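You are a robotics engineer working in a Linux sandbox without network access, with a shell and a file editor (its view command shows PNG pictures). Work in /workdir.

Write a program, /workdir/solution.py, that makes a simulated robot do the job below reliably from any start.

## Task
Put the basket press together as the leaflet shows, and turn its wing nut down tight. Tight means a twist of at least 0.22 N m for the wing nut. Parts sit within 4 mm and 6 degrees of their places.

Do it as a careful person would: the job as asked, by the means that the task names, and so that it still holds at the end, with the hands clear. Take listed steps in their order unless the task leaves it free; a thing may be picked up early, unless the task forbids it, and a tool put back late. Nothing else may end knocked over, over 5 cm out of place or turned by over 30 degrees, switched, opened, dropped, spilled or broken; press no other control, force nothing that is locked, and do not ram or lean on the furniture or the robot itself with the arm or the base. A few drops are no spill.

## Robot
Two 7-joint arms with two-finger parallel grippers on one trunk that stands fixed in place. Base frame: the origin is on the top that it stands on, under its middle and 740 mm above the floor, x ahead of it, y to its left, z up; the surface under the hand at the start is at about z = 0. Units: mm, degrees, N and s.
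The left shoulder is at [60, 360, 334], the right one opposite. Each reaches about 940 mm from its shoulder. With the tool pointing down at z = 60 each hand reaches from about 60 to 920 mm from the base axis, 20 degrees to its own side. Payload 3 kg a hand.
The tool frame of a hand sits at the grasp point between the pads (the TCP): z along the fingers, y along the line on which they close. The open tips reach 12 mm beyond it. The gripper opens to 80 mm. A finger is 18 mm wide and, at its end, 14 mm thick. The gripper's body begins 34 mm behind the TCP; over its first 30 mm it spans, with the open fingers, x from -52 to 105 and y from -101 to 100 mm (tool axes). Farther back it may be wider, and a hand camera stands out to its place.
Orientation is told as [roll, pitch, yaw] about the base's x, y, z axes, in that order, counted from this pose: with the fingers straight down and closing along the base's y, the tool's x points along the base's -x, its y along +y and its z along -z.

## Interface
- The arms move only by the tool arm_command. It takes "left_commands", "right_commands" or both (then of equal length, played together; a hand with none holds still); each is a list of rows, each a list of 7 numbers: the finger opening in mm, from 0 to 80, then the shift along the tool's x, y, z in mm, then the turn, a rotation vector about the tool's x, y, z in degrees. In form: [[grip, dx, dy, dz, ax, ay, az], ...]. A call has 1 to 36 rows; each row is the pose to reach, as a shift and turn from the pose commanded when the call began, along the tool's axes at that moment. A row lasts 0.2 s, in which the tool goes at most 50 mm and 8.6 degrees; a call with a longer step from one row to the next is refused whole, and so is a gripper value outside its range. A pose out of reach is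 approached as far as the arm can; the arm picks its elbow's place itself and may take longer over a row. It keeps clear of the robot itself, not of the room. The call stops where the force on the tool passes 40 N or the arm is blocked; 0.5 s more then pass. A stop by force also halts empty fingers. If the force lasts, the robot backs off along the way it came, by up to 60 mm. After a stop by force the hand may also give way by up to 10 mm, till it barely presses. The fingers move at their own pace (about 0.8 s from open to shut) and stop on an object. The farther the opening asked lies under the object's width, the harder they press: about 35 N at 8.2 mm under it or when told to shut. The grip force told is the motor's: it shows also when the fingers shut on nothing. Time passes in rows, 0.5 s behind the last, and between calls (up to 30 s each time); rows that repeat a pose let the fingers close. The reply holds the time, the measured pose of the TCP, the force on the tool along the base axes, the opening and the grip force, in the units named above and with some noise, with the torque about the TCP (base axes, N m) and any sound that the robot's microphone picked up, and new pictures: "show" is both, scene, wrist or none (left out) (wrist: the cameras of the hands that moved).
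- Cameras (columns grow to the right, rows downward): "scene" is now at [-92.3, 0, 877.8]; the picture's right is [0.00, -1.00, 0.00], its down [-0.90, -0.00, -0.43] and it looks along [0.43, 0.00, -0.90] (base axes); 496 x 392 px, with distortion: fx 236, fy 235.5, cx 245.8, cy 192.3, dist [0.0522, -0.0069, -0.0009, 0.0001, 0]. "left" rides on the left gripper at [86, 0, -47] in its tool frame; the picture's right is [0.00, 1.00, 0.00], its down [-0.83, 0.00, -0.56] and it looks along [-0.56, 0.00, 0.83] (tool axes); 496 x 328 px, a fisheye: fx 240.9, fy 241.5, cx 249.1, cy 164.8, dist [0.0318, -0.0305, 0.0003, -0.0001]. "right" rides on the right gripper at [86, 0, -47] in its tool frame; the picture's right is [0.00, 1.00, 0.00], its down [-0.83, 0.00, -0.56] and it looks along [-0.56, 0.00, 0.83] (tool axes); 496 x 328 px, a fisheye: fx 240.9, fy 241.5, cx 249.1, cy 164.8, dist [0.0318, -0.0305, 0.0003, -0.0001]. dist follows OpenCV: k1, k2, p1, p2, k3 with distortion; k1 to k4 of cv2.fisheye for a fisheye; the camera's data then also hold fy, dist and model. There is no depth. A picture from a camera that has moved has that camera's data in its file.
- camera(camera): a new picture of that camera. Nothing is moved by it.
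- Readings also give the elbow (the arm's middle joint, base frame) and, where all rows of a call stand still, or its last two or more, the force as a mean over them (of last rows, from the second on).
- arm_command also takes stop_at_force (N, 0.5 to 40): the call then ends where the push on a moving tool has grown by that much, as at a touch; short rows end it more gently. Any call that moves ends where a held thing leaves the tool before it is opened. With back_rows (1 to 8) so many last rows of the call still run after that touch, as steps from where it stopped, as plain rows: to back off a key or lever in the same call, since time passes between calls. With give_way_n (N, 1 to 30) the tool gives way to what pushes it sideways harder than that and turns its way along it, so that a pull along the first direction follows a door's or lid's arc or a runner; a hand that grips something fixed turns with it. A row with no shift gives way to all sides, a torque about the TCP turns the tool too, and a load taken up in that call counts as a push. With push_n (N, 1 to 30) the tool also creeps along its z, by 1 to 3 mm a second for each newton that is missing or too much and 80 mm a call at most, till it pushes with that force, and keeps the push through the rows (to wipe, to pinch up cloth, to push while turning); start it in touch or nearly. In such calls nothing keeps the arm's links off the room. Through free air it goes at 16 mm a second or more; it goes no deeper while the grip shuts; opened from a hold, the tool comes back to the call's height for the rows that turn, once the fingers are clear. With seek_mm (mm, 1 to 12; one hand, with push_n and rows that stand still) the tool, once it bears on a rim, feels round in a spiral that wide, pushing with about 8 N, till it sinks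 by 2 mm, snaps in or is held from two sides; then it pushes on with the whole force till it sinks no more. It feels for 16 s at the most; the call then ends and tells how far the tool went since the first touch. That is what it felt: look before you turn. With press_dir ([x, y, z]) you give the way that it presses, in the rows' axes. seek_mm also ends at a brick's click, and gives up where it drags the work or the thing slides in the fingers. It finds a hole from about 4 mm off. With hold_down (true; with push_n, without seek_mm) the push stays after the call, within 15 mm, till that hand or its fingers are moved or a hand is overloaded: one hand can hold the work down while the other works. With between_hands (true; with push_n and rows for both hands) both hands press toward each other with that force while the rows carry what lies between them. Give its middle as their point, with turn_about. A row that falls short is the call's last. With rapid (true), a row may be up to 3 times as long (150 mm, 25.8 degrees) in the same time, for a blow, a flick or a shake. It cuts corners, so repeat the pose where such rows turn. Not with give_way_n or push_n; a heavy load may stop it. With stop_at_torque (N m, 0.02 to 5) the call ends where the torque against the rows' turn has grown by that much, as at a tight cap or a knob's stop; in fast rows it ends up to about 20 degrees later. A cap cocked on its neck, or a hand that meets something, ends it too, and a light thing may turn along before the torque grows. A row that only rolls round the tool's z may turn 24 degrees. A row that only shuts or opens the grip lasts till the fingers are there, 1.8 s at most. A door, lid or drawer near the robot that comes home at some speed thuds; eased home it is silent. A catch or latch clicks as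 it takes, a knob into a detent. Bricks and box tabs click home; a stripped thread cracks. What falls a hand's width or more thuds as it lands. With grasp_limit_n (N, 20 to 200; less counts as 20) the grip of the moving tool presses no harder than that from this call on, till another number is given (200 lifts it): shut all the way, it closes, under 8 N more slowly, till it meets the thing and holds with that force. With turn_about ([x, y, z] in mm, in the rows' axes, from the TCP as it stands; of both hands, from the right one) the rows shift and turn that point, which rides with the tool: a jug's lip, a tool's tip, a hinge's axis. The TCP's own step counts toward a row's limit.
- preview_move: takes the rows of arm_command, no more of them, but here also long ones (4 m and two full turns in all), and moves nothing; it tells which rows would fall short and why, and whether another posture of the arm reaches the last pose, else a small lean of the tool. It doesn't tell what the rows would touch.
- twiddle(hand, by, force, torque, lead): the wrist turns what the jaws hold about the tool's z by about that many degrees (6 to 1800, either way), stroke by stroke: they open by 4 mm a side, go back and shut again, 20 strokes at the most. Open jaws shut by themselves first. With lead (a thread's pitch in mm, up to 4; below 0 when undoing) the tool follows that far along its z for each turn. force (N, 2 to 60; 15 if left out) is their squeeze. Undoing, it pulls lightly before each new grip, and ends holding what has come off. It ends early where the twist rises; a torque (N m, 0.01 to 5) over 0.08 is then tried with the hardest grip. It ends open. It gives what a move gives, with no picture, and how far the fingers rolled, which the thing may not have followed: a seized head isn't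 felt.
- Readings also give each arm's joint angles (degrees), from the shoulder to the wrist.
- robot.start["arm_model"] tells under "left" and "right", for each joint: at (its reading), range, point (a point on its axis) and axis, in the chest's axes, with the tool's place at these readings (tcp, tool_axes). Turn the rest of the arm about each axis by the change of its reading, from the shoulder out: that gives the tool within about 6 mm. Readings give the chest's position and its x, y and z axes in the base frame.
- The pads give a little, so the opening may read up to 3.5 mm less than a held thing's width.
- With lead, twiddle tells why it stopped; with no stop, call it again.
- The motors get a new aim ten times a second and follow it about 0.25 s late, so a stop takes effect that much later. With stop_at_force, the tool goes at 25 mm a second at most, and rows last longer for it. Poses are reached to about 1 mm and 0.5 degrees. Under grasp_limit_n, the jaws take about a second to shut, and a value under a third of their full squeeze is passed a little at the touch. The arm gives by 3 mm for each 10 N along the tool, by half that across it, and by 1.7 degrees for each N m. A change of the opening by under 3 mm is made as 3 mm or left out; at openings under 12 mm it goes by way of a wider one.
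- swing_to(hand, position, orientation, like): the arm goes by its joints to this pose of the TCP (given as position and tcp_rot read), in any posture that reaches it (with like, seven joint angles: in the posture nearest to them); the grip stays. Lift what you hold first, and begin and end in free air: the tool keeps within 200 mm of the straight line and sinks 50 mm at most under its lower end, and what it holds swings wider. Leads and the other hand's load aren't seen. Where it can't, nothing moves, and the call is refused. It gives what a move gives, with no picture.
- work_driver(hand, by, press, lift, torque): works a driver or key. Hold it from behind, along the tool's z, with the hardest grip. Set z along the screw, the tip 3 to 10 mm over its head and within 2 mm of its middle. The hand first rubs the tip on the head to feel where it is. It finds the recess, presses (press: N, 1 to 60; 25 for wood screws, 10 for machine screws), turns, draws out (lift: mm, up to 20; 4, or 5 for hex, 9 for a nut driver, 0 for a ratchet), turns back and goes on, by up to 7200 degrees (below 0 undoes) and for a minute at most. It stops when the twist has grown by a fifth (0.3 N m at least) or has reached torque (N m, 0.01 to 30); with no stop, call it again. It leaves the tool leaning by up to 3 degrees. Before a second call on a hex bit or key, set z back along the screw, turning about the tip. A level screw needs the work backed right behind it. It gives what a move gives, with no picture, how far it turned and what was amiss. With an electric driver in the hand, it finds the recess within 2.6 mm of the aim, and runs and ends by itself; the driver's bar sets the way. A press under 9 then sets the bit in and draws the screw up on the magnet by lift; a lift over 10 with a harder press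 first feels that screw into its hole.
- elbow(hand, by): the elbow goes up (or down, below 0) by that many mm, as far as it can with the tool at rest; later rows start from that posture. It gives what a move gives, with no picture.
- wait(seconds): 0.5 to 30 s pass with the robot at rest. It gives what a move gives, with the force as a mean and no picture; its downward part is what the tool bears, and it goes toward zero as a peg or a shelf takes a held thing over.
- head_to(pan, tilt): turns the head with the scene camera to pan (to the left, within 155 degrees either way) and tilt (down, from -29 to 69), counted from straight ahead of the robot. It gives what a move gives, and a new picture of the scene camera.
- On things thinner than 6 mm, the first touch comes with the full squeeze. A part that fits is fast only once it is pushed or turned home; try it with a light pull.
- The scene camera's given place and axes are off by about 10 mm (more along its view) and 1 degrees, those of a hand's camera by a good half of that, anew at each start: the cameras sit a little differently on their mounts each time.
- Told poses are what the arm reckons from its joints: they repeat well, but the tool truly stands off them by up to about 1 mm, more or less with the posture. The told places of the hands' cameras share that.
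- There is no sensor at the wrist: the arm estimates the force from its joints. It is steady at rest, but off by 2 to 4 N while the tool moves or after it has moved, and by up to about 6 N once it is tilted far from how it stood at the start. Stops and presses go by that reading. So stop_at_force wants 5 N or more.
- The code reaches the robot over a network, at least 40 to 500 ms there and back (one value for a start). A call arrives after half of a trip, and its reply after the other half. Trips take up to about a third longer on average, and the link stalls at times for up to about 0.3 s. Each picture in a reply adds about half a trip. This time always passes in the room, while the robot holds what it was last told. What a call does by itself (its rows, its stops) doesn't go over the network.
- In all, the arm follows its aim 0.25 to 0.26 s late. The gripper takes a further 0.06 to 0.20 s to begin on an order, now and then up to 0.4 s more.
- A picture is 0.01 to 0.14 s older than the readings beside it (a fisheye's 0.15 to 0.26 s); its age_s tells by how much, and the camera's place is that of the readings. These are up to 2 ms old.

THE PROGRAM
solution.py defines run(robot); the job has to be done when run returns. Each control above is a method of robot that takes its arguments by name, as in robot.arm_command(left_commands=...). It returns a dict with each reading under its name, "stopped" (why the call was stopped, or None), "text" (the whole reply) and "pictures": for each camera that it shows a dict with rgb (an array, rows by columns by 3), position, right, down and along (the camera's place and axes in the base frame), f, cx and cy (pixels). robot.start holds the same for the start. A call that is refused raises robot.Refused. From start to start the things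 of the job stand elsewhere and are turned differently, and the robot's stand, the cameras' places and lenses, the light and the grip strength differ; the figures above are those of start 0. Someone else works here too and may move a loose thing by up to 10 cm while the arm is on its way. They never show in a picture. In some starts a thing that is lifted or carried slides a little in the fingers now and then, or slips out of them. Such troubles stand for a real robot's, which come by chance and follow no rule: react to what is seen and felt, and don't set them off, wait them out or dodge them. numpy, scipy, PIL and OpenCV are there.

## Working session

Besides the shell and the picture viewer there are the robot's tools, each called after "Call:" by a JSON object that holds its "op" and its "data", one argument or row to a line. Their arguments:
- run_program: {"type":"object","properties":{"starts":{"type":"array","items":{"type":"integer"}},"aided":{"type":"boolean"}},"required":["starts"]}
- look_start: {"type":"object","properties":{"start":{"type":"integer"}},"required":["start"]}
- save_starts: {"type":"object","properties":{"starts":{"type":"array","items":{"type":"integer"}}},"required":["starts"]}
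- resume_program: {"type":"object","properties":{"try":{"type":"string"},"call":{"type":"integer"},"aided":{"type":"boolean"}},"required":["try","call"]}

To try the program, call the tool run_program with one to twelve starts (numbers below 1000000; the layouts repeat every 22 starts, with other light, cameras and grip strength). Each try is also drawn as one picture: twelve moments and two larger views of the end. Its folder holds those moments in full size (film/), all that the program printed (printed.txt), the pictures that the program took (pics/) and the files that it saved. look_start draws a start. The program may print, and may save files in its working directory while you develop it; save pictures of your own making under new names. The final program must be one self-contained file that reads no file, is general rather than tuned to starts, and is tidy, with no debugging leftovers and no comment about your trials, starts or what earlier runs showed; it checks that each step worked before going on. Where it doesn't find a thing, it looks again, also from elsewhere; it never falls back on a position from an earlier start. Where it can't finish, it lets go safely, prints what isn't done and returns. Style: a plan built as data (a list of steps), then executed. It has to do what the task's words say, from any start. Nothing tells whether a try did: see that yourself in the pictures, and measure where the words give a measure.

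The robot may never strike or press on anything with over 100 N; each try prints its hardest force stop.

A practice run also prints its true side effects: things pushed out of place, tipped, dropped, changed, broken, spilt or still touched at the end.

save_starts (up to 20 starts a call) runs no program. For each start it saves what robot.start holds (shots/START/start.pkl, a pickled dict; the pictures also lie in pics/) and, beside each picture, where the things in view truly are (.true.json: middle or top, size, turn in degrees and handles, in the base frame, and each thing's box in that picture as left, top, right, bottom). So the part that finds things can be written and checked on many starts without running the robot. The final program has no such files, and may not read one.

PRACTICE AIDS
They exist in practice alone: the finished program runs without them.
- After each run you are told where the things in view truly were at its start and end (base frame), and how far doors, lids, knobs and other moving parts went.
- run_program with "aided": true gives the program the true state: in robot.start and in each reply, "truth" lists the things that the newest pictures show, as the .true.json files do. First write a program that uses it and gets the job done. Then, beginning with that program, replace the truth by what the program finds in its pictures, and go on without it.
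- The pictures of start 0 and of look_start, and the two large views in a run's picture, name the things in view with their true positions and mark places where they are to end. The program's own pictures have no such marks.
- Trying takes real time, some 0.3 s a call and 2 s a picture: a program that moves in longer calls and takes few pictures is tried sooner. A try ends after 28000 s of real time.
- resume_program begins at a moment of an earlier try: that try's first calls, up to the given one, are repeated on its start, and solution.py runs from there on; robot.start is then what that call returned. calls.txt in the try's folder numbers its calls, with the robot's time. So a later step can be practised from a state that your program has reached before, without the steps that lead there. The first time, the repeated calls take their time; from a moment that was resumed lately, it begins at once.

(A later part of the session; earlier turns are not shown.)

```bash
cd /workdir; cat > /tmp/a.py <<'E'
import json,pickle,glob
for s in list(range(12,26))+[44,45]:
    seen={}
    for c in ['scene','left','right']:
        for t in json.load(open(f'shots/{s}/pics/000_{c}.true.json'))['things']:
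            seen[(t['name'],tuple(t['centre']))]=t
    d=pickle.load(open(f'shots/{s}/start.pkl','rb'))
    print('---',s,d['left_position'],d['right_position'],d['head pan, tilt'],d['pictures']['scene']['position'])
    st=[t for t in seen.values() if t['name']=='oak stave']
    print(' staves',len(st),st[0]['centre'],st[-1]['centre'],st[0]['yaw'])
    print('  '+'; '.join(f"{t['name'].split()[-1]} {[int(v) for v in t['centre']]} y{int(t['yaw'])} t{t['tilt']}" for t in seen.values() if t['name']!='oak stave'))
E
python3 /tmp/a.py
```

```text
--- 12 [579.4, 280.1, 289.3] [562.1, -182.2, 318.9] [-4.3, 63.0] [-90.1  -5.2 879.7]
 staves 8 [436.0, 378.0, 53.0] [310.0, 208.0, 53.0] -92.0
  press [265, 1, 77] y2 t0; plate [169, -209, 21] y-156 t9; hoop [415, -233, 17] y-89 t0; block [479, -359, 45] y39 t0; collar [317, -309, 15] y-93 t0; nut [249, -402, 24] y106 t0; leaflet [610, -10, 133] y-90 t0; board [343, 294, 12] y-92 t0
--- 13 [576.1, 277.8, 265.8] [550.2, -230.7, 355.4] [-5.8, 62.7] [-90.   -7.1 880. ]
 staves 8 [440.0, 360.0, 53.0] [314.0, 191.0, 53.0] -92.0
  press [255, 27, 77] y1 t0; plate [222, -184, 25] y-97 t0; hoop [403, -238, 17] y75 t0; block [533, -442, 19] y-96 t90; collar [379, -369, 15] y-80 t0; nut [205, -353, 24] y70 t0; board [347, 277, 12] y-92 t0; leaflet [620, -23, 133] y-90 t0
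--- 14 [530.4, 212.8, 295.8] [522.2, -193.9, 343.8] [-2.2, 64.3] [-91.9  -2.5 878.1]
 staves 8 [440.0, 378.0, 53.0] [308.0, 213.0, 53.0] -94.0
  press [261, -2, 77] y-15 t0; plate [201, -253, 25] y134 t0; hoop [369, -233, 17] y4 t0; block [453, -452, 19] y-171 t90; collar [486, -348, 15] y115 t0; nut [172, -363, 12] y111 t90; leaflet [610, -10, 133] y-90 t0; board [344, 298, 12] y-94 t0
--- 15 [606.9, 238.7, 347.4] [540.7, -313.0, 348.8] [2.6, 65.3] [-93.5   2.9 876.9]
 staves 8 [440.0, 371.0, 53.0] [316.0, 201.0, 53.0] -91.0
  press [260, -11, 77] y47 t0; plate [187, -210, 24] y83 t15; hoop [355, -271, 17] y-82 t0; block [455, -384, 45] y-123 t0; collar [367, -425, 13] y-134 t33; nut [227, -353, 24] y125 t0; leaflet [609, 50, 133] y-90 t0; board [340, -300, 5] y-90 t0
--- 16 [664.6, 215.3, 315.8] [566.1, -229.4, 355.7] [-4.4, 65.3] [-93.7  -5.2 876.9]
 staves 8 [430.0, 367.0, 53.0] [310.0, 193.0, 53.0] -90.0
  press [253, 2, 77] y-120 t0; plate [223, -291, 25] y96 t0; hoop [354, -248, 17] y105 t0; block [428, -404, 45] y-68 t0; collar [312, -360, 15] y-21 t0; leaflet [610, -10, 133] y-90 t0; board [332, -303, 5] y-82 t0
--- 17 [568.5, 117.7, 278.2] [556.8, -378.2, 312.4] [-11.5, 62.7] [-89.5 -14.4 877.3]
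 staves 8 [439.0, 347.0, 53.0] [312.0, 178.0, 53.0] -92.0
  press [302, -13, 77] y140 t0; plate [175, -247, 21] y63 t10; hoop [374, -256, 17] y164 t0; block [490, -375, 45] y172 t0; collar [364, -427, 11] y-105 t22; leaflet [613, -33, 133] y-91 t0; board [346, 264, 12] y-92 t0; board [347, -296, 5] y-87 t0
--- 18 [561.9, 80.4, 344.6] [535.4, -379.0, 333.1] [0.2, 66.7] [-9.540e+01  1.000e-01  8.754e+02]
 staves 8 [383.0, 326.0, 53.0] [266.0, 150.0, 53.0] -89.0
  press [310, -65, 77] y-85 t0; plate [127, -227, 21] y-82 t10; hoop [306, -267, 17] y-143 t0; block [403, -388, 45] y-174 t0; collar [323, -430, 15] y102 t0; nut [178, -318, 24] y-48 t0; leaflet [560, -60, 133] y-90 t0; board [300, -347, 5] y-89 t0
--- 19 [518.9, 183.4, 304.1] [541.2, -225.1, 283.5] [-2.9, 63.3] [-90.5  -3.5 879.4]
 staves 8 [429.0, 357.0, 53.0] [317.0, 177.0, 53.0] -87.0
  press [311, -22, 77] y-96 t0; plate [215, -264, 25] y-60 t0; hoop [370, -213, 17] y-98 t0; block [468, -395, 45] y62 t0; collar [351, -350, 15] y-91 t0; nut [235, -411, 24] y-128 t0; leaflet [607, -9, 133] y-90 t0; board [343, 265, 12] y-87 t0
--- 20 [575.2, 77.9, 326.1] [502.7, -286.4, 307.6] [-12.0, 66.2] [-96.1 -13.7 876. ]
 staves 8 [430.0, 317.0, 53.0] [310.0, 143.0, 53.0] -90.0
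  press [237, -32, 77] y-170 t0; plate [213, -260, 25] y-59 t0; hoop [385, -246, 17] y175 t0; block [369, -389, 45] y-7 t0; collar [392, -474, 15] y-82 t0; nut [196, -430, 24] y-124 t0; leaflet [605, -48, 133] y-91 t0; board [308, -357, 5] y-92 t0
--- 21 [624.3, 212.5, 315.0] [606.2, -259.1, 302.0] [-9.4, 62.7] [-90.5 -11.5 880.1]
 staves 8 [443.0, 349.0, 53.0] [319.0, 177.0, 53.0] -91.0
  press [364, -34, 77] y-118 t0; plate [168, -184, 20] y-166 t9; hoop [415, -262, 17] y-87 t0; block [474, -383, 45] y-66 t0; collar [355, -360, 15] y126 t0; nut [210, -383, 24] y116 t0; leaflet [610, -10, 133] y-90 t0; board [346, -315, 5] y-87 t0
--- 22 [558.7, 221.9, 272.1] [583.5, -290.8, 262.1] [-6.5, 60.4] [-86.8  -8.4 883. ]
 staves 8 [380.0, 367.0, 53.0] [260.0, 193.0, 53.0] -90.0
  press [281, -10, 77] y134 t0; plate [185, -229, 25] y25 t0; hoop [347, -240, 17] y12 t0; block [414, -415, 45] y99 t0; collar [335, -427, 11] y-177 t25; leaflet [562, -18, 133] y-89 t0; board [290, 280, 12] y-90 t0; board [289, -295, 5] y-94 t0
--- 23 [649.1, 103.2, 289.3] [493.1, -427.3, 294.7] [-13.4, 62.3] [-91.  -16.4 880.5]
 staves 8 [435.0, 266.0, 53.0] [312.0, 94.0, 53.0] -91.0
  press [255, -76, 77] y-174 t0; plate [237, -346, 25] y92 t0; hoop [402, -289, 16] y78 t9; block [534, -457, 18] y96 t90; collar [311, -426, 15] y57 t0; nut [194, -449, 24] y-126 t0; leaflet [606, -118, 133] y-89 t0; board [335, -419, 5] y-87 t0
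--- 24 [563.5, 411.9, 285.6] [614.7, -232.0, 300.7] [2.9, 64.9] [-92.8   3.4 877.5]
 staves 8 [429.0, 435.0, 53.0] [314.0, 258.0, 53.0] -89.0
  press [231, 47, 77] y-151 t0; plate [177, -156, 21] y67 t11; hoop [366, -188, 17] y-180 t0; block [531, -244, 18] y-90 t90; collar [357, -378, 12] y179 t29; nut [244, -365, 24] y96 t0; board [342, 346, 12] y-89 t0; leaflet [606, 55, 133] y-90 t0
--- 25 [568.1, 23.5, 278.7] [403.8, -340.8, 316.5] [-11.5, 62.3] [-90.5 -14.2 880.5]
 staves 8 [432.0, 283.0, 53.0] [308.0, 113.0, 53.0] -92.0
  press [262, -131, 77] y-94 t0; plate [240, -397, 25] y-17 t0; hoop [400, -329, 17] y68 t0; block [455, -499, 45] y148 t0; collar [389, -449, 15] y74 t0; nut [167, -496, 14] y129 t0; leaflet [606, -112, 133] y-90 t0; board [340, -400, 5] y-90 t0
--- 44 [519.1, 215.3, 290.8] [516.3, -233.3, 258.2] [0.4, 64.6] [-9.230e+01  4.000e-01  8.778e+02]
 staves 8 [380.0, 367.0, 53.0] [260.0, 193.0, 53.0] -90.0
  press [281, -10, 77] y134 t0; plate [185, -229, 25] y25 t0; hoop [347, -240, 17] y12 t0; block [414, -415, 45] y99 t0; collar [335, -427, 11] y-177 t25; nut [181, -391, 24] y-78 t0; leaflet [562, -18, 133] y-89 t0; board [289, -295, 5] y-94 t0
--- 45 [590.8, 34.5, 284.3] [507.5, -440.3, 265.8] [-16.8, 61.3] [-90.7 -21.  881.9]
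 staves 8 [435.0, 266.0, 53.0] [312.0, 94.0, 53.0] -91.0
  press [255, -76, 77] y-174 t0; plate [237, -346, 25] y92 t0; hoop [402, -289, 16] y78 t9; block [534, -457, 18] y96 t90; collar [311, -426, 15] y57 t0; leaflet [606, -118, 133] y-89 t0; board [335, -419, 5] y-87 t0; glass [312, -685, 51] y-90 t0
```

```bash
mkdir -p /workdir/dev; cd /workdir; cat > dev/base0.py <<'E'
import math, pickle
import numpy as np, cv2
from scipy.spatial.transform import Rotation as Rot
R0=np.diag([-1.,1.,-1.])
def rpy(r=0,p=0,y=0): return Rot.from_euler('xyz',[r,p,y],degrees=True).as_matrix()@R0
def to_rpy(R): return Rot.from_matrix(R@R0.T).as_euler('xyz',degrees=True)
class Rig:
    def __init__(s,robot):
        s.robot=robot; s.last=robot.start; s.grip={h:min(80.,robot.start[h+'_gripper_width']) for h in('left','right')}; s.shots=[]
    def pose(s,h): return np.array(s.last[h+'_position'],float), rpy(*s.last[h+'_tcp_rot'])
    def move(s,h,p=None,R=None,grip=None,step=45.,turn=8.,hold=1,**kw):
        if grip is not None: s.grip[h]=grip
        p0,Ra=s.pose(h)
        p=p0 if p is None else np.array(p,float); R=Ra if R is None else R
        d=Ra.T@(p-p0); w=Rot.from_matrix(Ra.T@R).as_rotvec(degrees=True)
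        n=max(1,math.ceil(np.linalg.norm(d)/step),math.ceil(np.linalg.norm(w)/turn))
        rows=[[s.grip[h],*(d*i/n),*(w*i/n)] for i in range(1,n+1)]
        rows+= [rows[-1]]*hold
        rows=[[float(v) for v in r] for r in rows]
        s.last=s.robot.arm_command(**{h+'_commands':rows[:36]},**kw)
        if s.last['stopped']: print('STOP',s.last['stopped'])
        return s.last
    def snap(s,h,tag=''):
        r=s.robot.camera(camera=h); pic=r['pictures'][h]
        s.shots.append(dict(tag=tag,cam=h,pic=pic,read={k:v for k,v in s.last.items() if k!='pictures'},truth=r.get('truth')))
        return pic
    def save(s): pickle.dump(s.shots,open('shots.pkl','wb'))
CAMP=np.array([86.,0,-47]); CAMA=np.array([-0.5616,0,0.8274])
def view(target,dist,R):
    return np.array(target,float)-R@CAMA*dist-R@CAMP, R
E
cat dev/base0.py > solution.py; cat >> solution.py <<'E'
def run(robot):
    g=Rig(robot)
    T={t['name']:t for t in robot.start['truth']}
    L=np.array(T['press leaflet']['centre']); P=np.array(T['basket press']['centre'])
    g.move('right',[420,-330,380])
    g.move('left',[600,250,400]); print(g.last['text'])
    g.move('left',[380,200,400])
    R=rpy(0,-20,0)
    g.move('left',*view(L+[0,0,20],290,R)); print(g.last['text']); g.snap('left','leaf')
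    up=np.array([0.5,0,0.866])
    for v in (85,0,-85):
        for u in (130,0,-130):
            g.move('left',*view(L+[-15,u,0]+up*v,150,rpy(0,-15,0))); g.snap('left',f'leaf{u},{v}')
            print(g.last['left_position'],g.last['left_force'])
    g.move('left',[380,0,330],rpy())
    for yaw in (0,-50,-100,50):
        g.move('left',*view([P[0],P[1],50],240,rpy(0,15,yaw))); g.snap('left',f'press{yaw}')
        print(g.last['text'])
    g.save()
E
```

```text
(no output)
```

Call:
{"op": "run_program", "data": {
  "starts": [0],
  "aided": true
}}

```text
start 0: the program ran to its end; ended at 49 s after 32 calls; force stops 0; side effects: none; picture: runs/003_start0/film.png
truly, at the start (base frame, mm): basket press middle [281.0, -10.0, 77.0], turned 134.0 degrees; oak stave middle [380.0, 367.0, 53.0], turned -90.0 degrees; oak stave middle [380.0, 309.0, 53.0], turned -90.0 degrees; oak stave middle [380.0, 251.0, 53.0], turned -90.0 degrees; oak stave middle [380.0, 193.0, 53.0], turned -90.0 degrees; oak stave middle [260.0, 367.0, 53.0], turned -90.0 degrees; oak stave middle [260.0, 309.0, 53.0], turned -90.0 degrees; oak stave middle [260.0, 251.0, 53.0], turned -90.0 degrees; oak stave middle [260.0, 193.0, 53.0], turned -90.0 degrees; pressing plate middle [185.0, -229.0, 25.0], turned 25.0 degrees; steel hoop middle [347.0, -240.0, 17.0], turned 12.0 degrees; pressing block middle [414.0, -415.0, 45.0], turned 100.0 degrees; brass collar middle [335.0, -427.0, 11.0], turned -177.0 degrees; wing nut middle [181.0, -391.0, 24.0], turned -78.0 degrees; press leaflet middle [562.0, -18.0, 133.0], turned -89.0 degrees; fittings board middle [289.0, -295.0, 5.0], turned -94.0 degrees
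truly, at the end (base frame, mm): basket press middle [281.0, -10.0, 77.0], turned 134.0 degrees; oak stave middle [380.0, 367.0, 53.0], turned -90.0 degrees; oak stave middle [380.0, 309.0, 53.0], turned -90.0 degrees; oak stave middle [380.0, 251.0, 53.0], turned -90.0 degrees; oak stave middle [380.0, 193.0, 53.0], turned -90.0 degrees; oak stave middle [260.0, 367.0, 53.0], turned -90.0 degrees; oak stave middle [260.0, 309.0, 53.0], turned -90.0 degrees; oak stave middle [260.0, 251.0, 53.0], turned -90.0 degrees; oak stave middle [260.0, 193.0, 53.0], turned -90.0 degrees; pressing plate middle [185.0, -229.0, 25.0], turned 25.0 degrees; steel hoop middle [347.0, -240.0, 17.0], turned 12.0 degrees; pressing block middle [414.0, -415.0, 45.0], turned 100.0 degrees; brass collar middle [335.0, -427.0, 11.0], turned -177.0 degrees; wing nut middle [181.0, -391.0, 24.0], turned -78.0 degrees; press leaflet middle [562.0, -18.0, 133.0], turned -89.0 degrees; fittings board middle [289.0, -295.0, 5.0], turned -94.0 degrees
, 639.0]
left joints allow a turn about the tool's z of: [250.0, -80.0]
chest position: [-0.0, -0.1, 333.9]
chest axes: [[1.0, 0.0, 0.0], [0.0, 1.0, 0.0], [0.0, 0.0, 1.0]]
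head pan, tilt: [0.1, 64.6]
clock: 39.4
left_position: [275.9, -3.8, 209.4]
left_tcp_rot: [-0.3, 15.2, -50.3]
left_force: [-0.2, -2.5, -0.3]
left_ft_torque: [0.19, 0.15, 0.11]
left_gripper_width: 80.1
left_grasp_force: 0.0
left_joint angles: [20.6, -3.4, 37.7, 139.1, 5.2, 58.8, 4.5]
left_elbow: [85.1, 296.0, 653.1]
right_position: [419.5, -329.8, 379.7]
right_tcp_rot: [0.1, 0.0, 0.0]
right_force: [-2.0, -2.0, -1.7]
right_ft_torque: [0.15, -0.21, 0.02]
right_gripper_width: 80.1
right_grasp_force: 0.0
right_joint angles: [3.7, -35.5, 0.9, 145.3, 0.6, 70.2, 4.3]
right_elbow: [-56.2, -366.1, 639.0]
left joints allow a turn about the tool's z of: [210.0, -110.0]
chest position: [-0.0, -0.1, 333.9]
chest axes: [[1.0, 0.0, 0.0], [0.0, 1.0, 0.0], [0.0, 0.0, 1.0]]
head pan, tilt: [0.1, 64.6]
clock: 42.5
left_position: [282.3, -2.5, 208.8]
left_tcp_rot: [0.1, 15.1, -100.0]
left_force: [1.1, -0.1, 1.5]
left_ft_torque: [-0.21, 0.22, 0.27]
left_gripper_width: 80.1
left_grasp_force: 0.1
left_joint angles: [23.5, -5.0, 38.1, 141.4, -7.7, 54.6, -33.6]
left_elbow: [74.1, 299.1, 655.0]
right_position: [419.5, -329.8, 379.7]
right_tcp_rot: [0.1, 0.0, 0.0]
right_force: [-2.1, -2.1, -1.7]
right_ft_torque: [0.15, -0.21, 0.02]
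right_gripper_width: 80.1
right_grasp_force: 0.1
right_joint angles: [3.7, -35.5, 0.9, 145.3, 0.6, 70.2, 4.3]
right_elbow: [-56.2, -366.1, 639.0]
left joints allow a turn about the tool's z of: [170.0, -150.0]
chest position: [-0.0, -0.1, 333.9]
chest axes: [[1.0, 0.0, 0.0], [0.0, 1.0, 0.0], [0.0, 0.0, 1.0]]
head pan, tilt: [0.1, 64.6]
clock: 48.1
left_position: [276.4, -16.0, 208.9]
left_tcp_rot: [-0.1, 15.3, 50.1]
left_force: [0.4, -1.3, -0.3]
left_ft_torque: [0.05, 0.19, 0.15]
left_gripper_width: 80.1
left_grasp_force: 0.2
left_joint angles: [15.8, -12.0, 42.0, 149.7, 36.3, 40.3, 79.3]
left_elbow: [40.0, 308.0, 656.3]
right_position: [419.5, -329.7, 379.7]
right_tcp_rot: [0.1, 0.0, 0.0]
right_force: [-2.0, -2.1, -1.7]
right_ft_torque: [0.15, -0.2, 0.03]
right_gripper_width: 80.1
right_grasp_force: 0.0
right_joint angles: [3.7, -35.5, 0.9, 145.3, 0.6, 70.2, 4.3]
right_elbow: [-56.2, -366.1, 639.0]
left joints allow a turn about the tool's z of: [290.0, -40.0]
chest position: [-0.0, -0.1, 333.9]
chest axes: [[1.0, 0.0, 0.0], [0.0, 1.0, 0.0], [0.0, 0.0, 1.0]]
head pan, tilt: [0.1, 64.6]
```

```bash
cd /workdir; ls runs/003_start0 runs/003_start0/pics; head -5 runs/003_start0/calls.txt; cat > dev/mont.py <<'E'
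import sys,glob
from PIL import Image
# mont.py out cols scale rot files...
out,cols,sc,rot=sys.argv[1],int(sys.argv[2]),float(sys.argv[3]),int(sys.argv[4]); fs=sys.argv[5:]
ims=[Image.open(f).convert('RGB').rotate(rot) for f in fs]
w=int(max(i.width for i in ims)*sc);h=int(max(i.height for i in ims)*sc)
W=Image.new('RGB',(w*cols,h*((len(ims)+cols-1)//cols)))
for k,i in enumerate(ims): W.paste(i.resize((int(i.width*sc),int(i.height*sc)),Image.LANCZOS),(w*(k%cols),h*(k//cols)))
W.save(out)
E
f=($(ls runs/003_start0/pics/*left.png)); echo ${f[@]}
```

```text
runs/003_start0:
calls.txt
film
film.png
pics
printed.txt
shots.pkl
solution.py

runs/003_start0/pics:
000_left.json
000_left.png
000_right.json
000_right.png
000_scene.json
000_scene.png
006_left.json
006_left.png
009_left.json
009_left.png
011_left.json
011_left.png
013_left.json
013_left.png
016_left.json
016_left.png
019_left.json
019_left.png
021_left.json
021_left.png
024_left.json
024_left.png
026_left.json
026_left.png
028_left.json
028_left.png
032_left.json
032_left.png
035_left.json
035_left.png
037_left.json
037_left.png
040_left.json
040_left.png
1 1.6 s arm_command
2 3.3 s arm_command
3 5.7 s arm_command
4 8.0 s arm_command
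5 8.4 s camera
runs/003_start0/pics/000_left.png runs/003_start0/pics/006_left.png runs/003_start0/pics/009_left.png runs/003_start0/pics/011_left.png runs/003_start0/pics/013_left.png runs/003_start0/pics/016_left.png runs/003_start0/pics/019_left.png runs/003_start0/pics/021_left.png runs/003_start0/pics/024_left.png runs/003_start0/pics/026_left.png runs/003_start0/pics/028_left.png runs/003_start0/pics/032_left.png runs/003_start0/pics/035_left.png runs/003_start0/pics/037_left.png runs/003_start0/pics/040_left.png
```

```bash
cd /workdir; f=($(ls runs/003_start0/pics/*left.png)); python3 dev/mont.py /tmp/m1.png 1 3 180 ${f[1]}; python3 dev/mont.py /tmp/m2.png 3 1.33 180 ${f[@]:2:9}; python3 dev/mont.py /tmp/m3.png 2 2 180 ${f[@]:11:4}
```

```text
(no output)
```

View /tmp/m1.png

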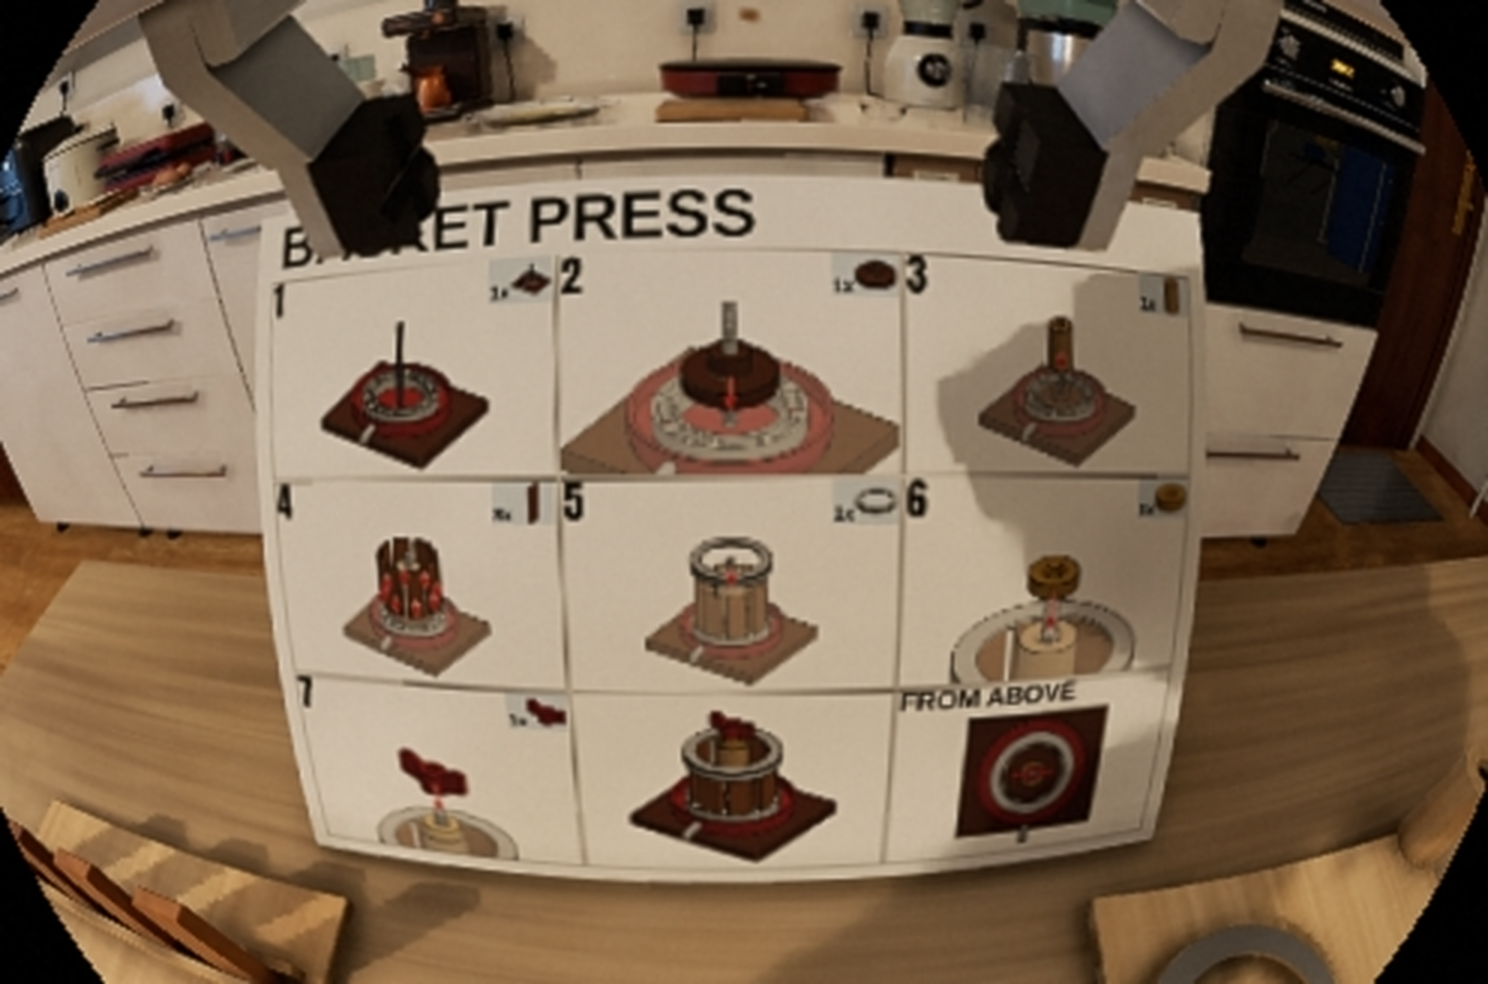

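View /tmp/m2.png

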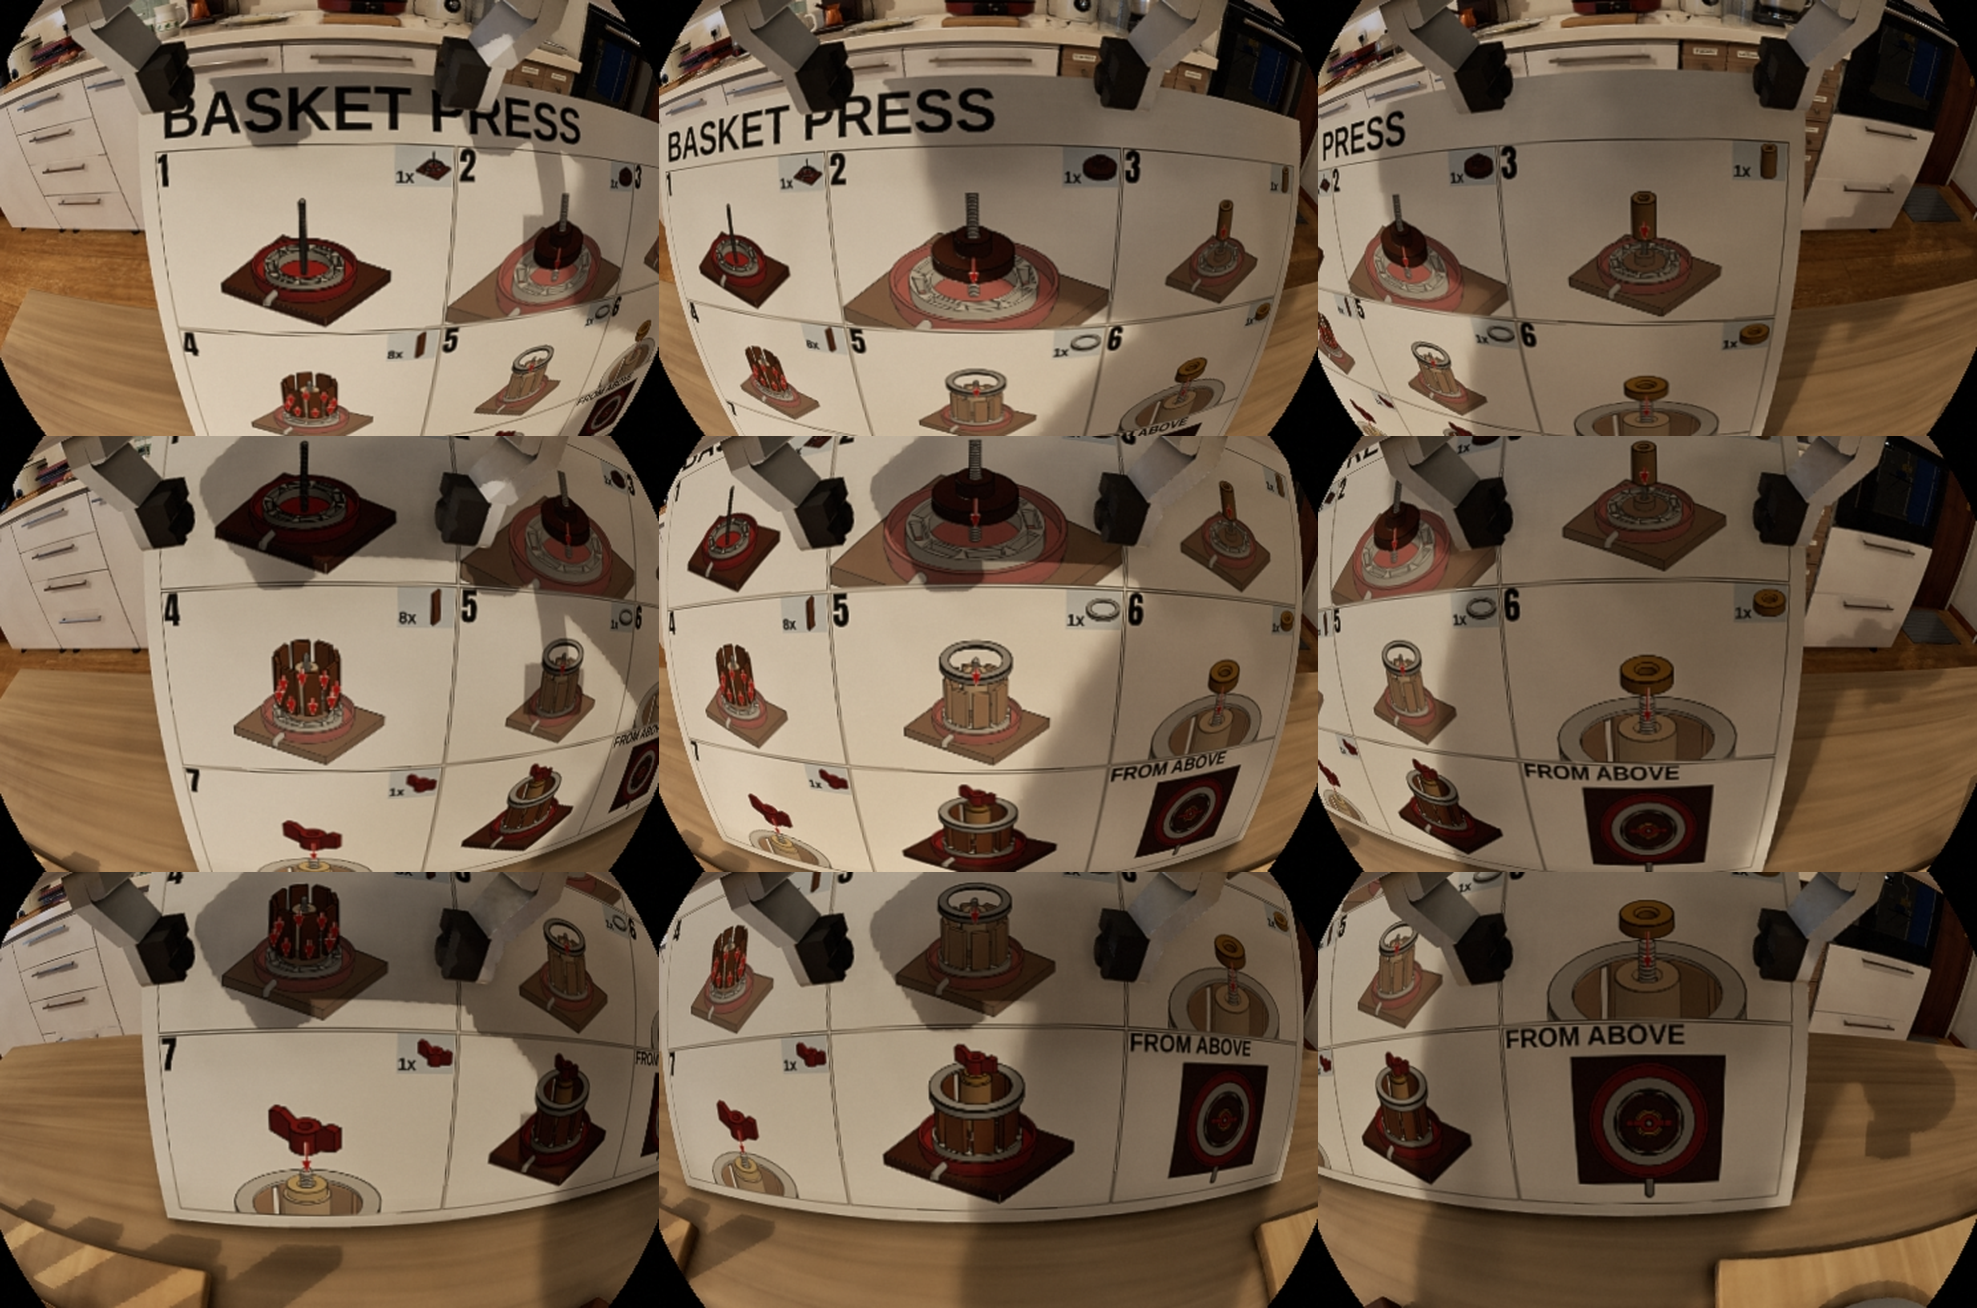

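View /tmp/m3.png

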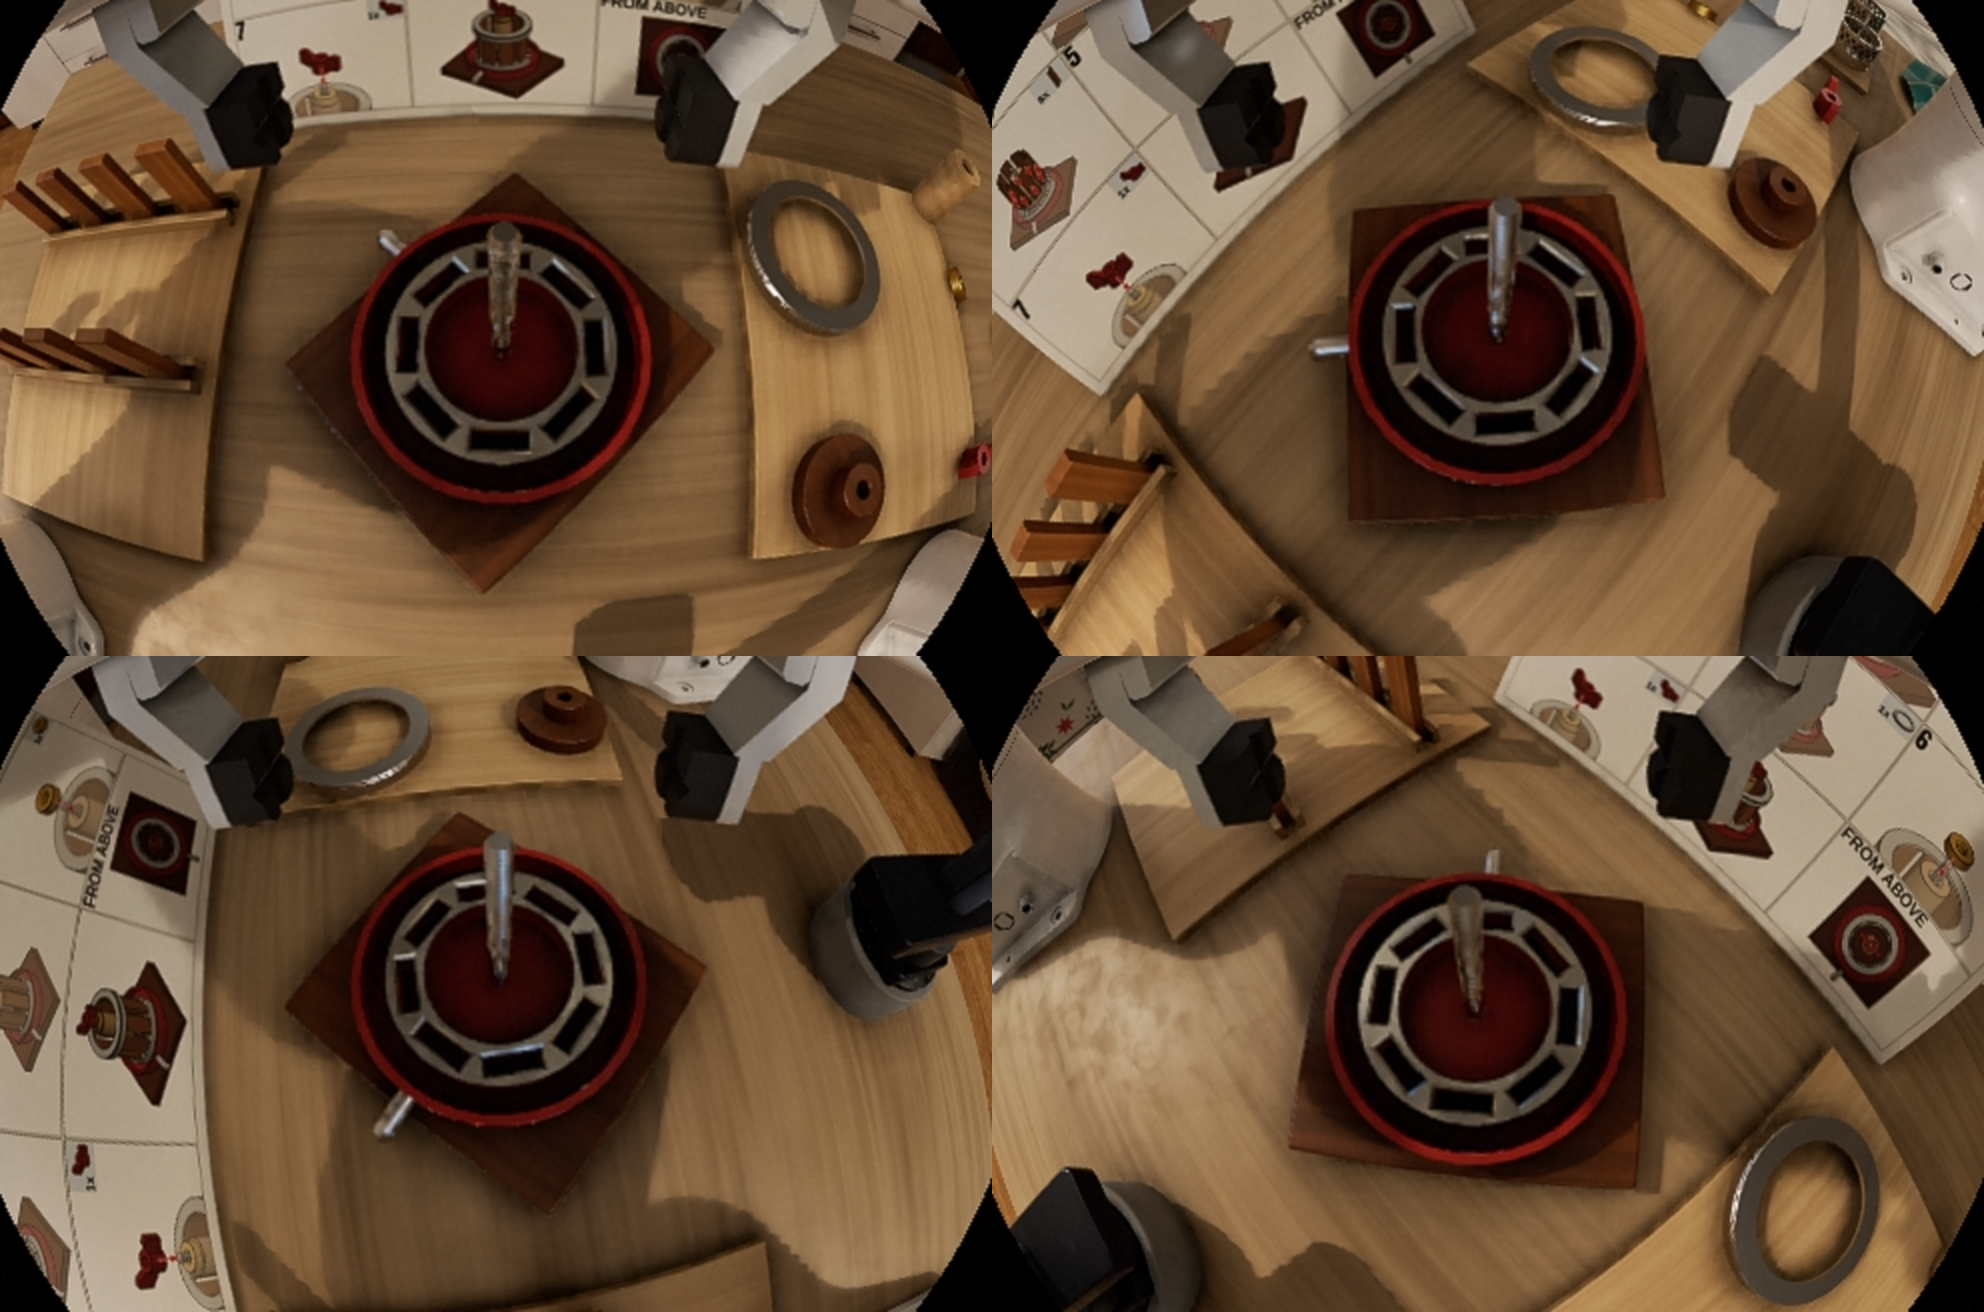

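```bash
cd /workdir; cat dev/base0.py > solution.py; cat >> solution.py <<'E'
def run(robot):
    g=Rig(robot)
    T={t['name']:t for t in robot.start['truth']}
    P=np.array(T['basket press']['centre'])
    g.move('right',[420,-330,380])
    g.move('left',[600,250,400])
    g.move('left',[400,250,400])
    # right camera looks along +y at the left gripper
    R=rpy(0,-50,90)
    g.move('right',[420,-250,380],R)
    g.move('right',*view([400,100,400],260,R)); print(g.last['text'])
    for yaw,grip in ((90,80),(90,40),(90,9),(0,9),(0,80),(-90,80),(-90,28)):
        g.move('left',[400,100,350],rpy(0,0,yaw),grip=grip,hold=5); g.move('left',[400,100,350],rpy(0,0,yaw)); g.snap('right',f'grip{yaw},{grip}')
        print(g.last['left_position'],g.last['left_tcp_rot'],g.last['left_gripper_width'])
    g.move('right',[420,-300,380],rpy())
    g.move('left',[400,200,300],rpy())
    for grip in (80,60,40,20,9,0):
        g.move('left',grip=grip,hold=5); g.snap('left',f'own{grip}'); print(g.last['left_gripper_width'],g.last['left_grasp_force'])
    g.move('left',[400,300,350],rpy(),grip=80)
    for n in ('steel hoop','pressing block','brass collar','wing nut','pressing plate'):
        c=np.array(T[n]['centre'])
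        for R in ((rpy(0,15,0),rpy(0,-10,60)) if c[0]>250 else (rpy(0,15,90),rpy(0,-10,150))):
            p,R=view(c,190,R)
            g.move('right',p+[0,0,80],R); g.move('right',p,R); g.snap('right',n); print(n,p,g.last['right_position'],g.last['right_tcp_rot'],g.last['right_joint angles'])
            g.move('right',p+[0,0,80],R)
    print(g.last['text'])
    g.save()
E
```

```text
(no output)
```

Call:
{"op": "run_program", "data": {
  "starts": [0],
  "aided": true
}}

```text
start 0: the program ran to its end; ended at 130 s after 81 calls; force stops 0; side effects: none; picture: runs/004_start0/film.png
truly, at the start (base frame, mm): basket press middle [281.0, -10.0, 77.0], turned 134.0 degrees; oak stave middle [380.0, 367.0, 53.0], turned -90.0 degrees; oak stave middle [380.0, 309.0, 53.0], turned -90.0 degrees; oak stave middle [380.0, 251.0, 53.0], turned -90.0 degrees; oak stave middle [380.0, 193.0, 53.0], turned -90.0 degrees; oak stave middle [260.0, 367.0, 53.0], turned -90.0 degrees; oak stave middle [260.0, 309.0, 53.0], turned -90.0 degrees; oak stave middle [260.0, 251.0, 53.0], turned -90.0 degrees; oak stave middle [260.0, 193.0, 53.0], turned -90.0 degrees; pressing plate middle [185.0, -229.0, 25.0], turned 25.0 degrees; steel hoop middle [347.0, -240.0, 17.0], turned 12.0 degrees; pressing block middle [414.0, -415.0, 45.0], turned 100.0 degrees; brass collar middle [335.0, -427.0, 11.0], turned -177.0 degrees; wing nut middle [181.0, -391.0, 24.0], turned -78.0 degrees; press leaflet middle [562.0, -18.0, 133.0], turned -89.0 degrees; fittings board middle [289.0, -295.0, 5.0], turned -94.0 degrees
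truly, at the end (base frame, mm): basket press middle [281.0, -10.0, 77.0], turned 134.0 degrees; oak stave middle [380.0, 367.0, 53.0], turned -90.0 degrees; oak stave middle [380.0, 309.0, 53.0], turned -90.0 degrees; oak stave middle [380.0, 251.0, 53.0], turned -90.0 degrees; oak stave middle [380.0, 193.0, 53.0], turned -90.0 degrees; oak stave middle [260.0, 367.0, 53.0], turned -90.0 degrees; oak stave middle [260.0, 309.0, 53.0], turned -90.0 degrees; oak stave middle [260.0, 251.0, 53.0], turned -90.0 degrees; oak stave middle [260.0, 193.0, 53.0], turned -90.0 degrees; pressing plate middle [185.0, -229.0, 25.0], turned 25.0 degrees; steel hoop middle [347.0, -240.0, 17.0], turned 12.0 degrees; pressing block middle [414.0, -415.0, 45.0], turned 100.0 degrees; brass collar middle [335.0, -427.0, 11.0], turned -177.0 degrees; wing nut middle [181.0, -391.0, 24.0], turned -78.0 degrees; gilt-rimmed glass middle [262.0, -585.0, 51.0], turned -90.0 degrees; glass holder middle [178.0, -558.0, 38.0], turned -90.0 degrees
[0.0, -0.2, -90.2] 80.1
[400.2, 99.7, 350.4] [-0.1, 0.2, -89.8] 27.9
79.9 0.0
59.8 0.2
39.8 0.1
19.8 0.1
9.5 0.1
0.0 27.2
steel hoop [ 355.52488338 -240.          128.80941112] [355.5, -240.2, 128.7] [0.0, 15.1, 0.1] [12.4, -7.6, 8.4, 161.2, 9.7, 41.0, 12.4]
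steel hoop [ 327.23673461 -274.23097978  121.93651136] [327.5, -274.5, 180.8] [-0.2, -10.0, 60.0] [-41.8, -85.2, 74.0, 173.8, 83.5, 87.8, -96.3]
pressing block [ 422.52488338 -415.          156.80941112] [421.7, -415.2, 156.6] [0.0, 15.1, 0.1] [-91.2, -52.6, 86.9, 147.4, 52.7, 70.4, -47.9]
pressing block [ 394.23673461 -449.23097978  149.93651136] [393.6, -449.9, 150.5] [0.1, -10.0, 59.7] [-76.3, -28.1, 66.8, 162.6, 58.4, 42.4, -120.2]
brass collar [ 343.52488338 -427.          122.80941112] [343.0, -426.6, 122.7] [0.0, 15.3, 0.3] [-83.8, -52.4, 86.3, 160.9, 57.9, 64.3, -53.5]
brass collar [ 315.23673461 -461.23097978  115.93651136] [315.6, -461.0, 115.6] [0.0, -10.0, 59.8] [-75.2, -30.9, 66.3, 173.0, 69.5, 40.5, -133.7]
wing nut [ 181.         -382.47511662  135.80941112] [291.8, -447.2, 200.0] [-0.8, -5.3, 65.6] [-82.2, -98.7, 70.2, 173.7, 75.3, 104.5, -140.8]
wing nut [ 215.23097978 -410.76326539  128.93651136] [280.5, -441.9, 199.3] [0.4, -5.8, 81.0] [-81.9, -98.9, 69.6, 173.9, 72.5, 106.4, -156.6]
pressing plate [ 185.         -220.47511662  136.80941112] [274.9, -436.0, 201.6] [1.4, -6.3, 88.5] [-81.3, -98.9, 68.7, 173.7, 70.1, 107.6, -163.7]
pressing plate [ 219.23097978 -248.76326539  129.93651136] [275.2, -427.1, 202.1] [1.9, -6.3, 91.5] [-78.8, -99.0, 68.4, 173.7, 69.3, 107.8, -164.5]
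clock: 130.1
left_position: [399.8, 299.8, 350.6]
left_tcp_rot: [0.2, -0.3, -0.2]
left_force: [1.1, -1.1, 0.5]
left_ft_torque: [0.04, 0.18, 0.1]
left_gripper_width: 80.1
left_grasp_force: 0.1
left_joint angles: [3.1, -38.1, 6.3, 151.3, 3.9, 66.4, 6.3]
left_elbow: [-70.9, 358.0, 633.0]
right_position: [274.7, -423.3, 203.4]
right_tcp_rot: [1.9, -6.6, 92.5]
right_force: [-0.4, -1.5, -1.3]
right_ft_torque: [0.24, -0.03, -0.04]
right_gripper_width: 80.1
right_grasp_force: 0.0
right_joint angles: [-78.0, -98.8, 67.9, 173.8, 68.8, 108.0, -164.8]
right_elbow: [69.1, -34.1, 316.1]
right hand out of reach, approached as far as the arm can: row 1 (row 1: joint 2, 4 at its end (1 is at the shoulder); short by 20.0 mm and 6.0 degrees)
right joints allow a turn about the tool's z of: [280.0, -40.0]
chest position: [-0.0, -0.1, 333.9]
chest axes: [[1.0, 0.0, 0.0], [0.0, 1.0, 0.0], [0.0, 0.0, 1.0]]
head pan, tilt: [0.1, 64.6]
```

```bash
cd /workdir; f=($(ls runs/004_start0/pics/*right.png)); l=($(ls runs/004_start0/pics/*left.png)); python3 dev/mont.py /tmp/m1.png 3 1.33 180 ${f[@]:1:7} ${l[3]} ${l[5]}; python3 dev/mont.py /tmp/m2.png 3 1.33 180 ${f[@]:8:9}; head -40 runs/004_start0/printed.txt | grep -v "^left\|^chest"
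```

```text
clock: 11.4
right_position: [399.3, -67.2, 463.4]
right_tcp_rot: [-0.4, -50.1, 90.3]
right_force: [-3.6, -0.8, -2.1]
right_ft_torque: [0.39, -0.06, -0.18]
right_gripper_width: 80.1
right_grasp_force: 0.0
right_joint angles: [59.9, -38.6, -25.7, 145.3, 35.0, 43.9, -75.2]
right_elbow: [21.0, -497.9, 628.0]
right joints allow a turn about the tool's z of: [210.0, -200.0]
head pan, tilt: [0.1, 64.6]
[399.7, 100.4, 349.6] [0.1, -0.1, 90.0] 80.1
[399.3, 100.6, 350.5] [-0.5, 0.4, 90.0] 40.0
[399.5, 100.5, 349.5] [0.1, -0.1, 90.0] 9.9
[400.1, 99.6, 350.2] [-0.1, 0.0, 0.0] 9.9
[400.1, 99.8, 349.8] [-0.1, 0.0, -0.1] 80.1
[400.0, 100.1, 350.5] [0.0, -0.2, -90.2] 80.1
[400.2, 99.7, 350.4] [-0.1, 0.2, -89.8] 27.9
79.9 0.0
59.8 0.2
39.8 0.1
19.8 0.1
9.5 0.1
0.0 27.2
steel hoop [ 355.52488338 -240.          128.80941112] [355.5, -240.2, 128.7] [0.0, 15.1, 0.1] [12.4, -7.6, 8.4, 161.2, 9.7, 41.0, 12.4]
steel hoop [ 327.23673461 -274.23097978  121.93651136] [327.5, -274.5, 180.8] [-0.2, -10.0, 60.0] [-41.8, -85.2, 74.0, 173.8, 83.5, 87.8, -96.3]
pressing block [ 422.52488338 -415.          156.80941112] [421.7, -415.2, 156.6] [0.0, 15.1, 0.1] [-91.2, -52.6, 86.9, 147.4, 52.7, 70.4, -47.9]
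pressing block [ 394.23673461 -449.23097978  149.93651136] [393.6, -449.9, 150.5] [0.1, -10.0, 59.7] [-76.3, -28.1, 66.8, 162.6, 58.4, 42.4, -120.2]
brass collar [ 343.52488338 -427.          122.80941112] [343.0, -426.6, 122.7] [0.0, 15.3, 0.3] [-83.8, -52.4, 86.3, 160.9, 57.9, 64.3, -53.5]
brass collar [ 315.23673461 -461.23097978  115.93651136] [315.6, -461.0, 115.6] [0.0, -10.0, 59.8] [-75.2, -30.9, 66.3, 173.0, 69.5, 40.5, -133.7]
```

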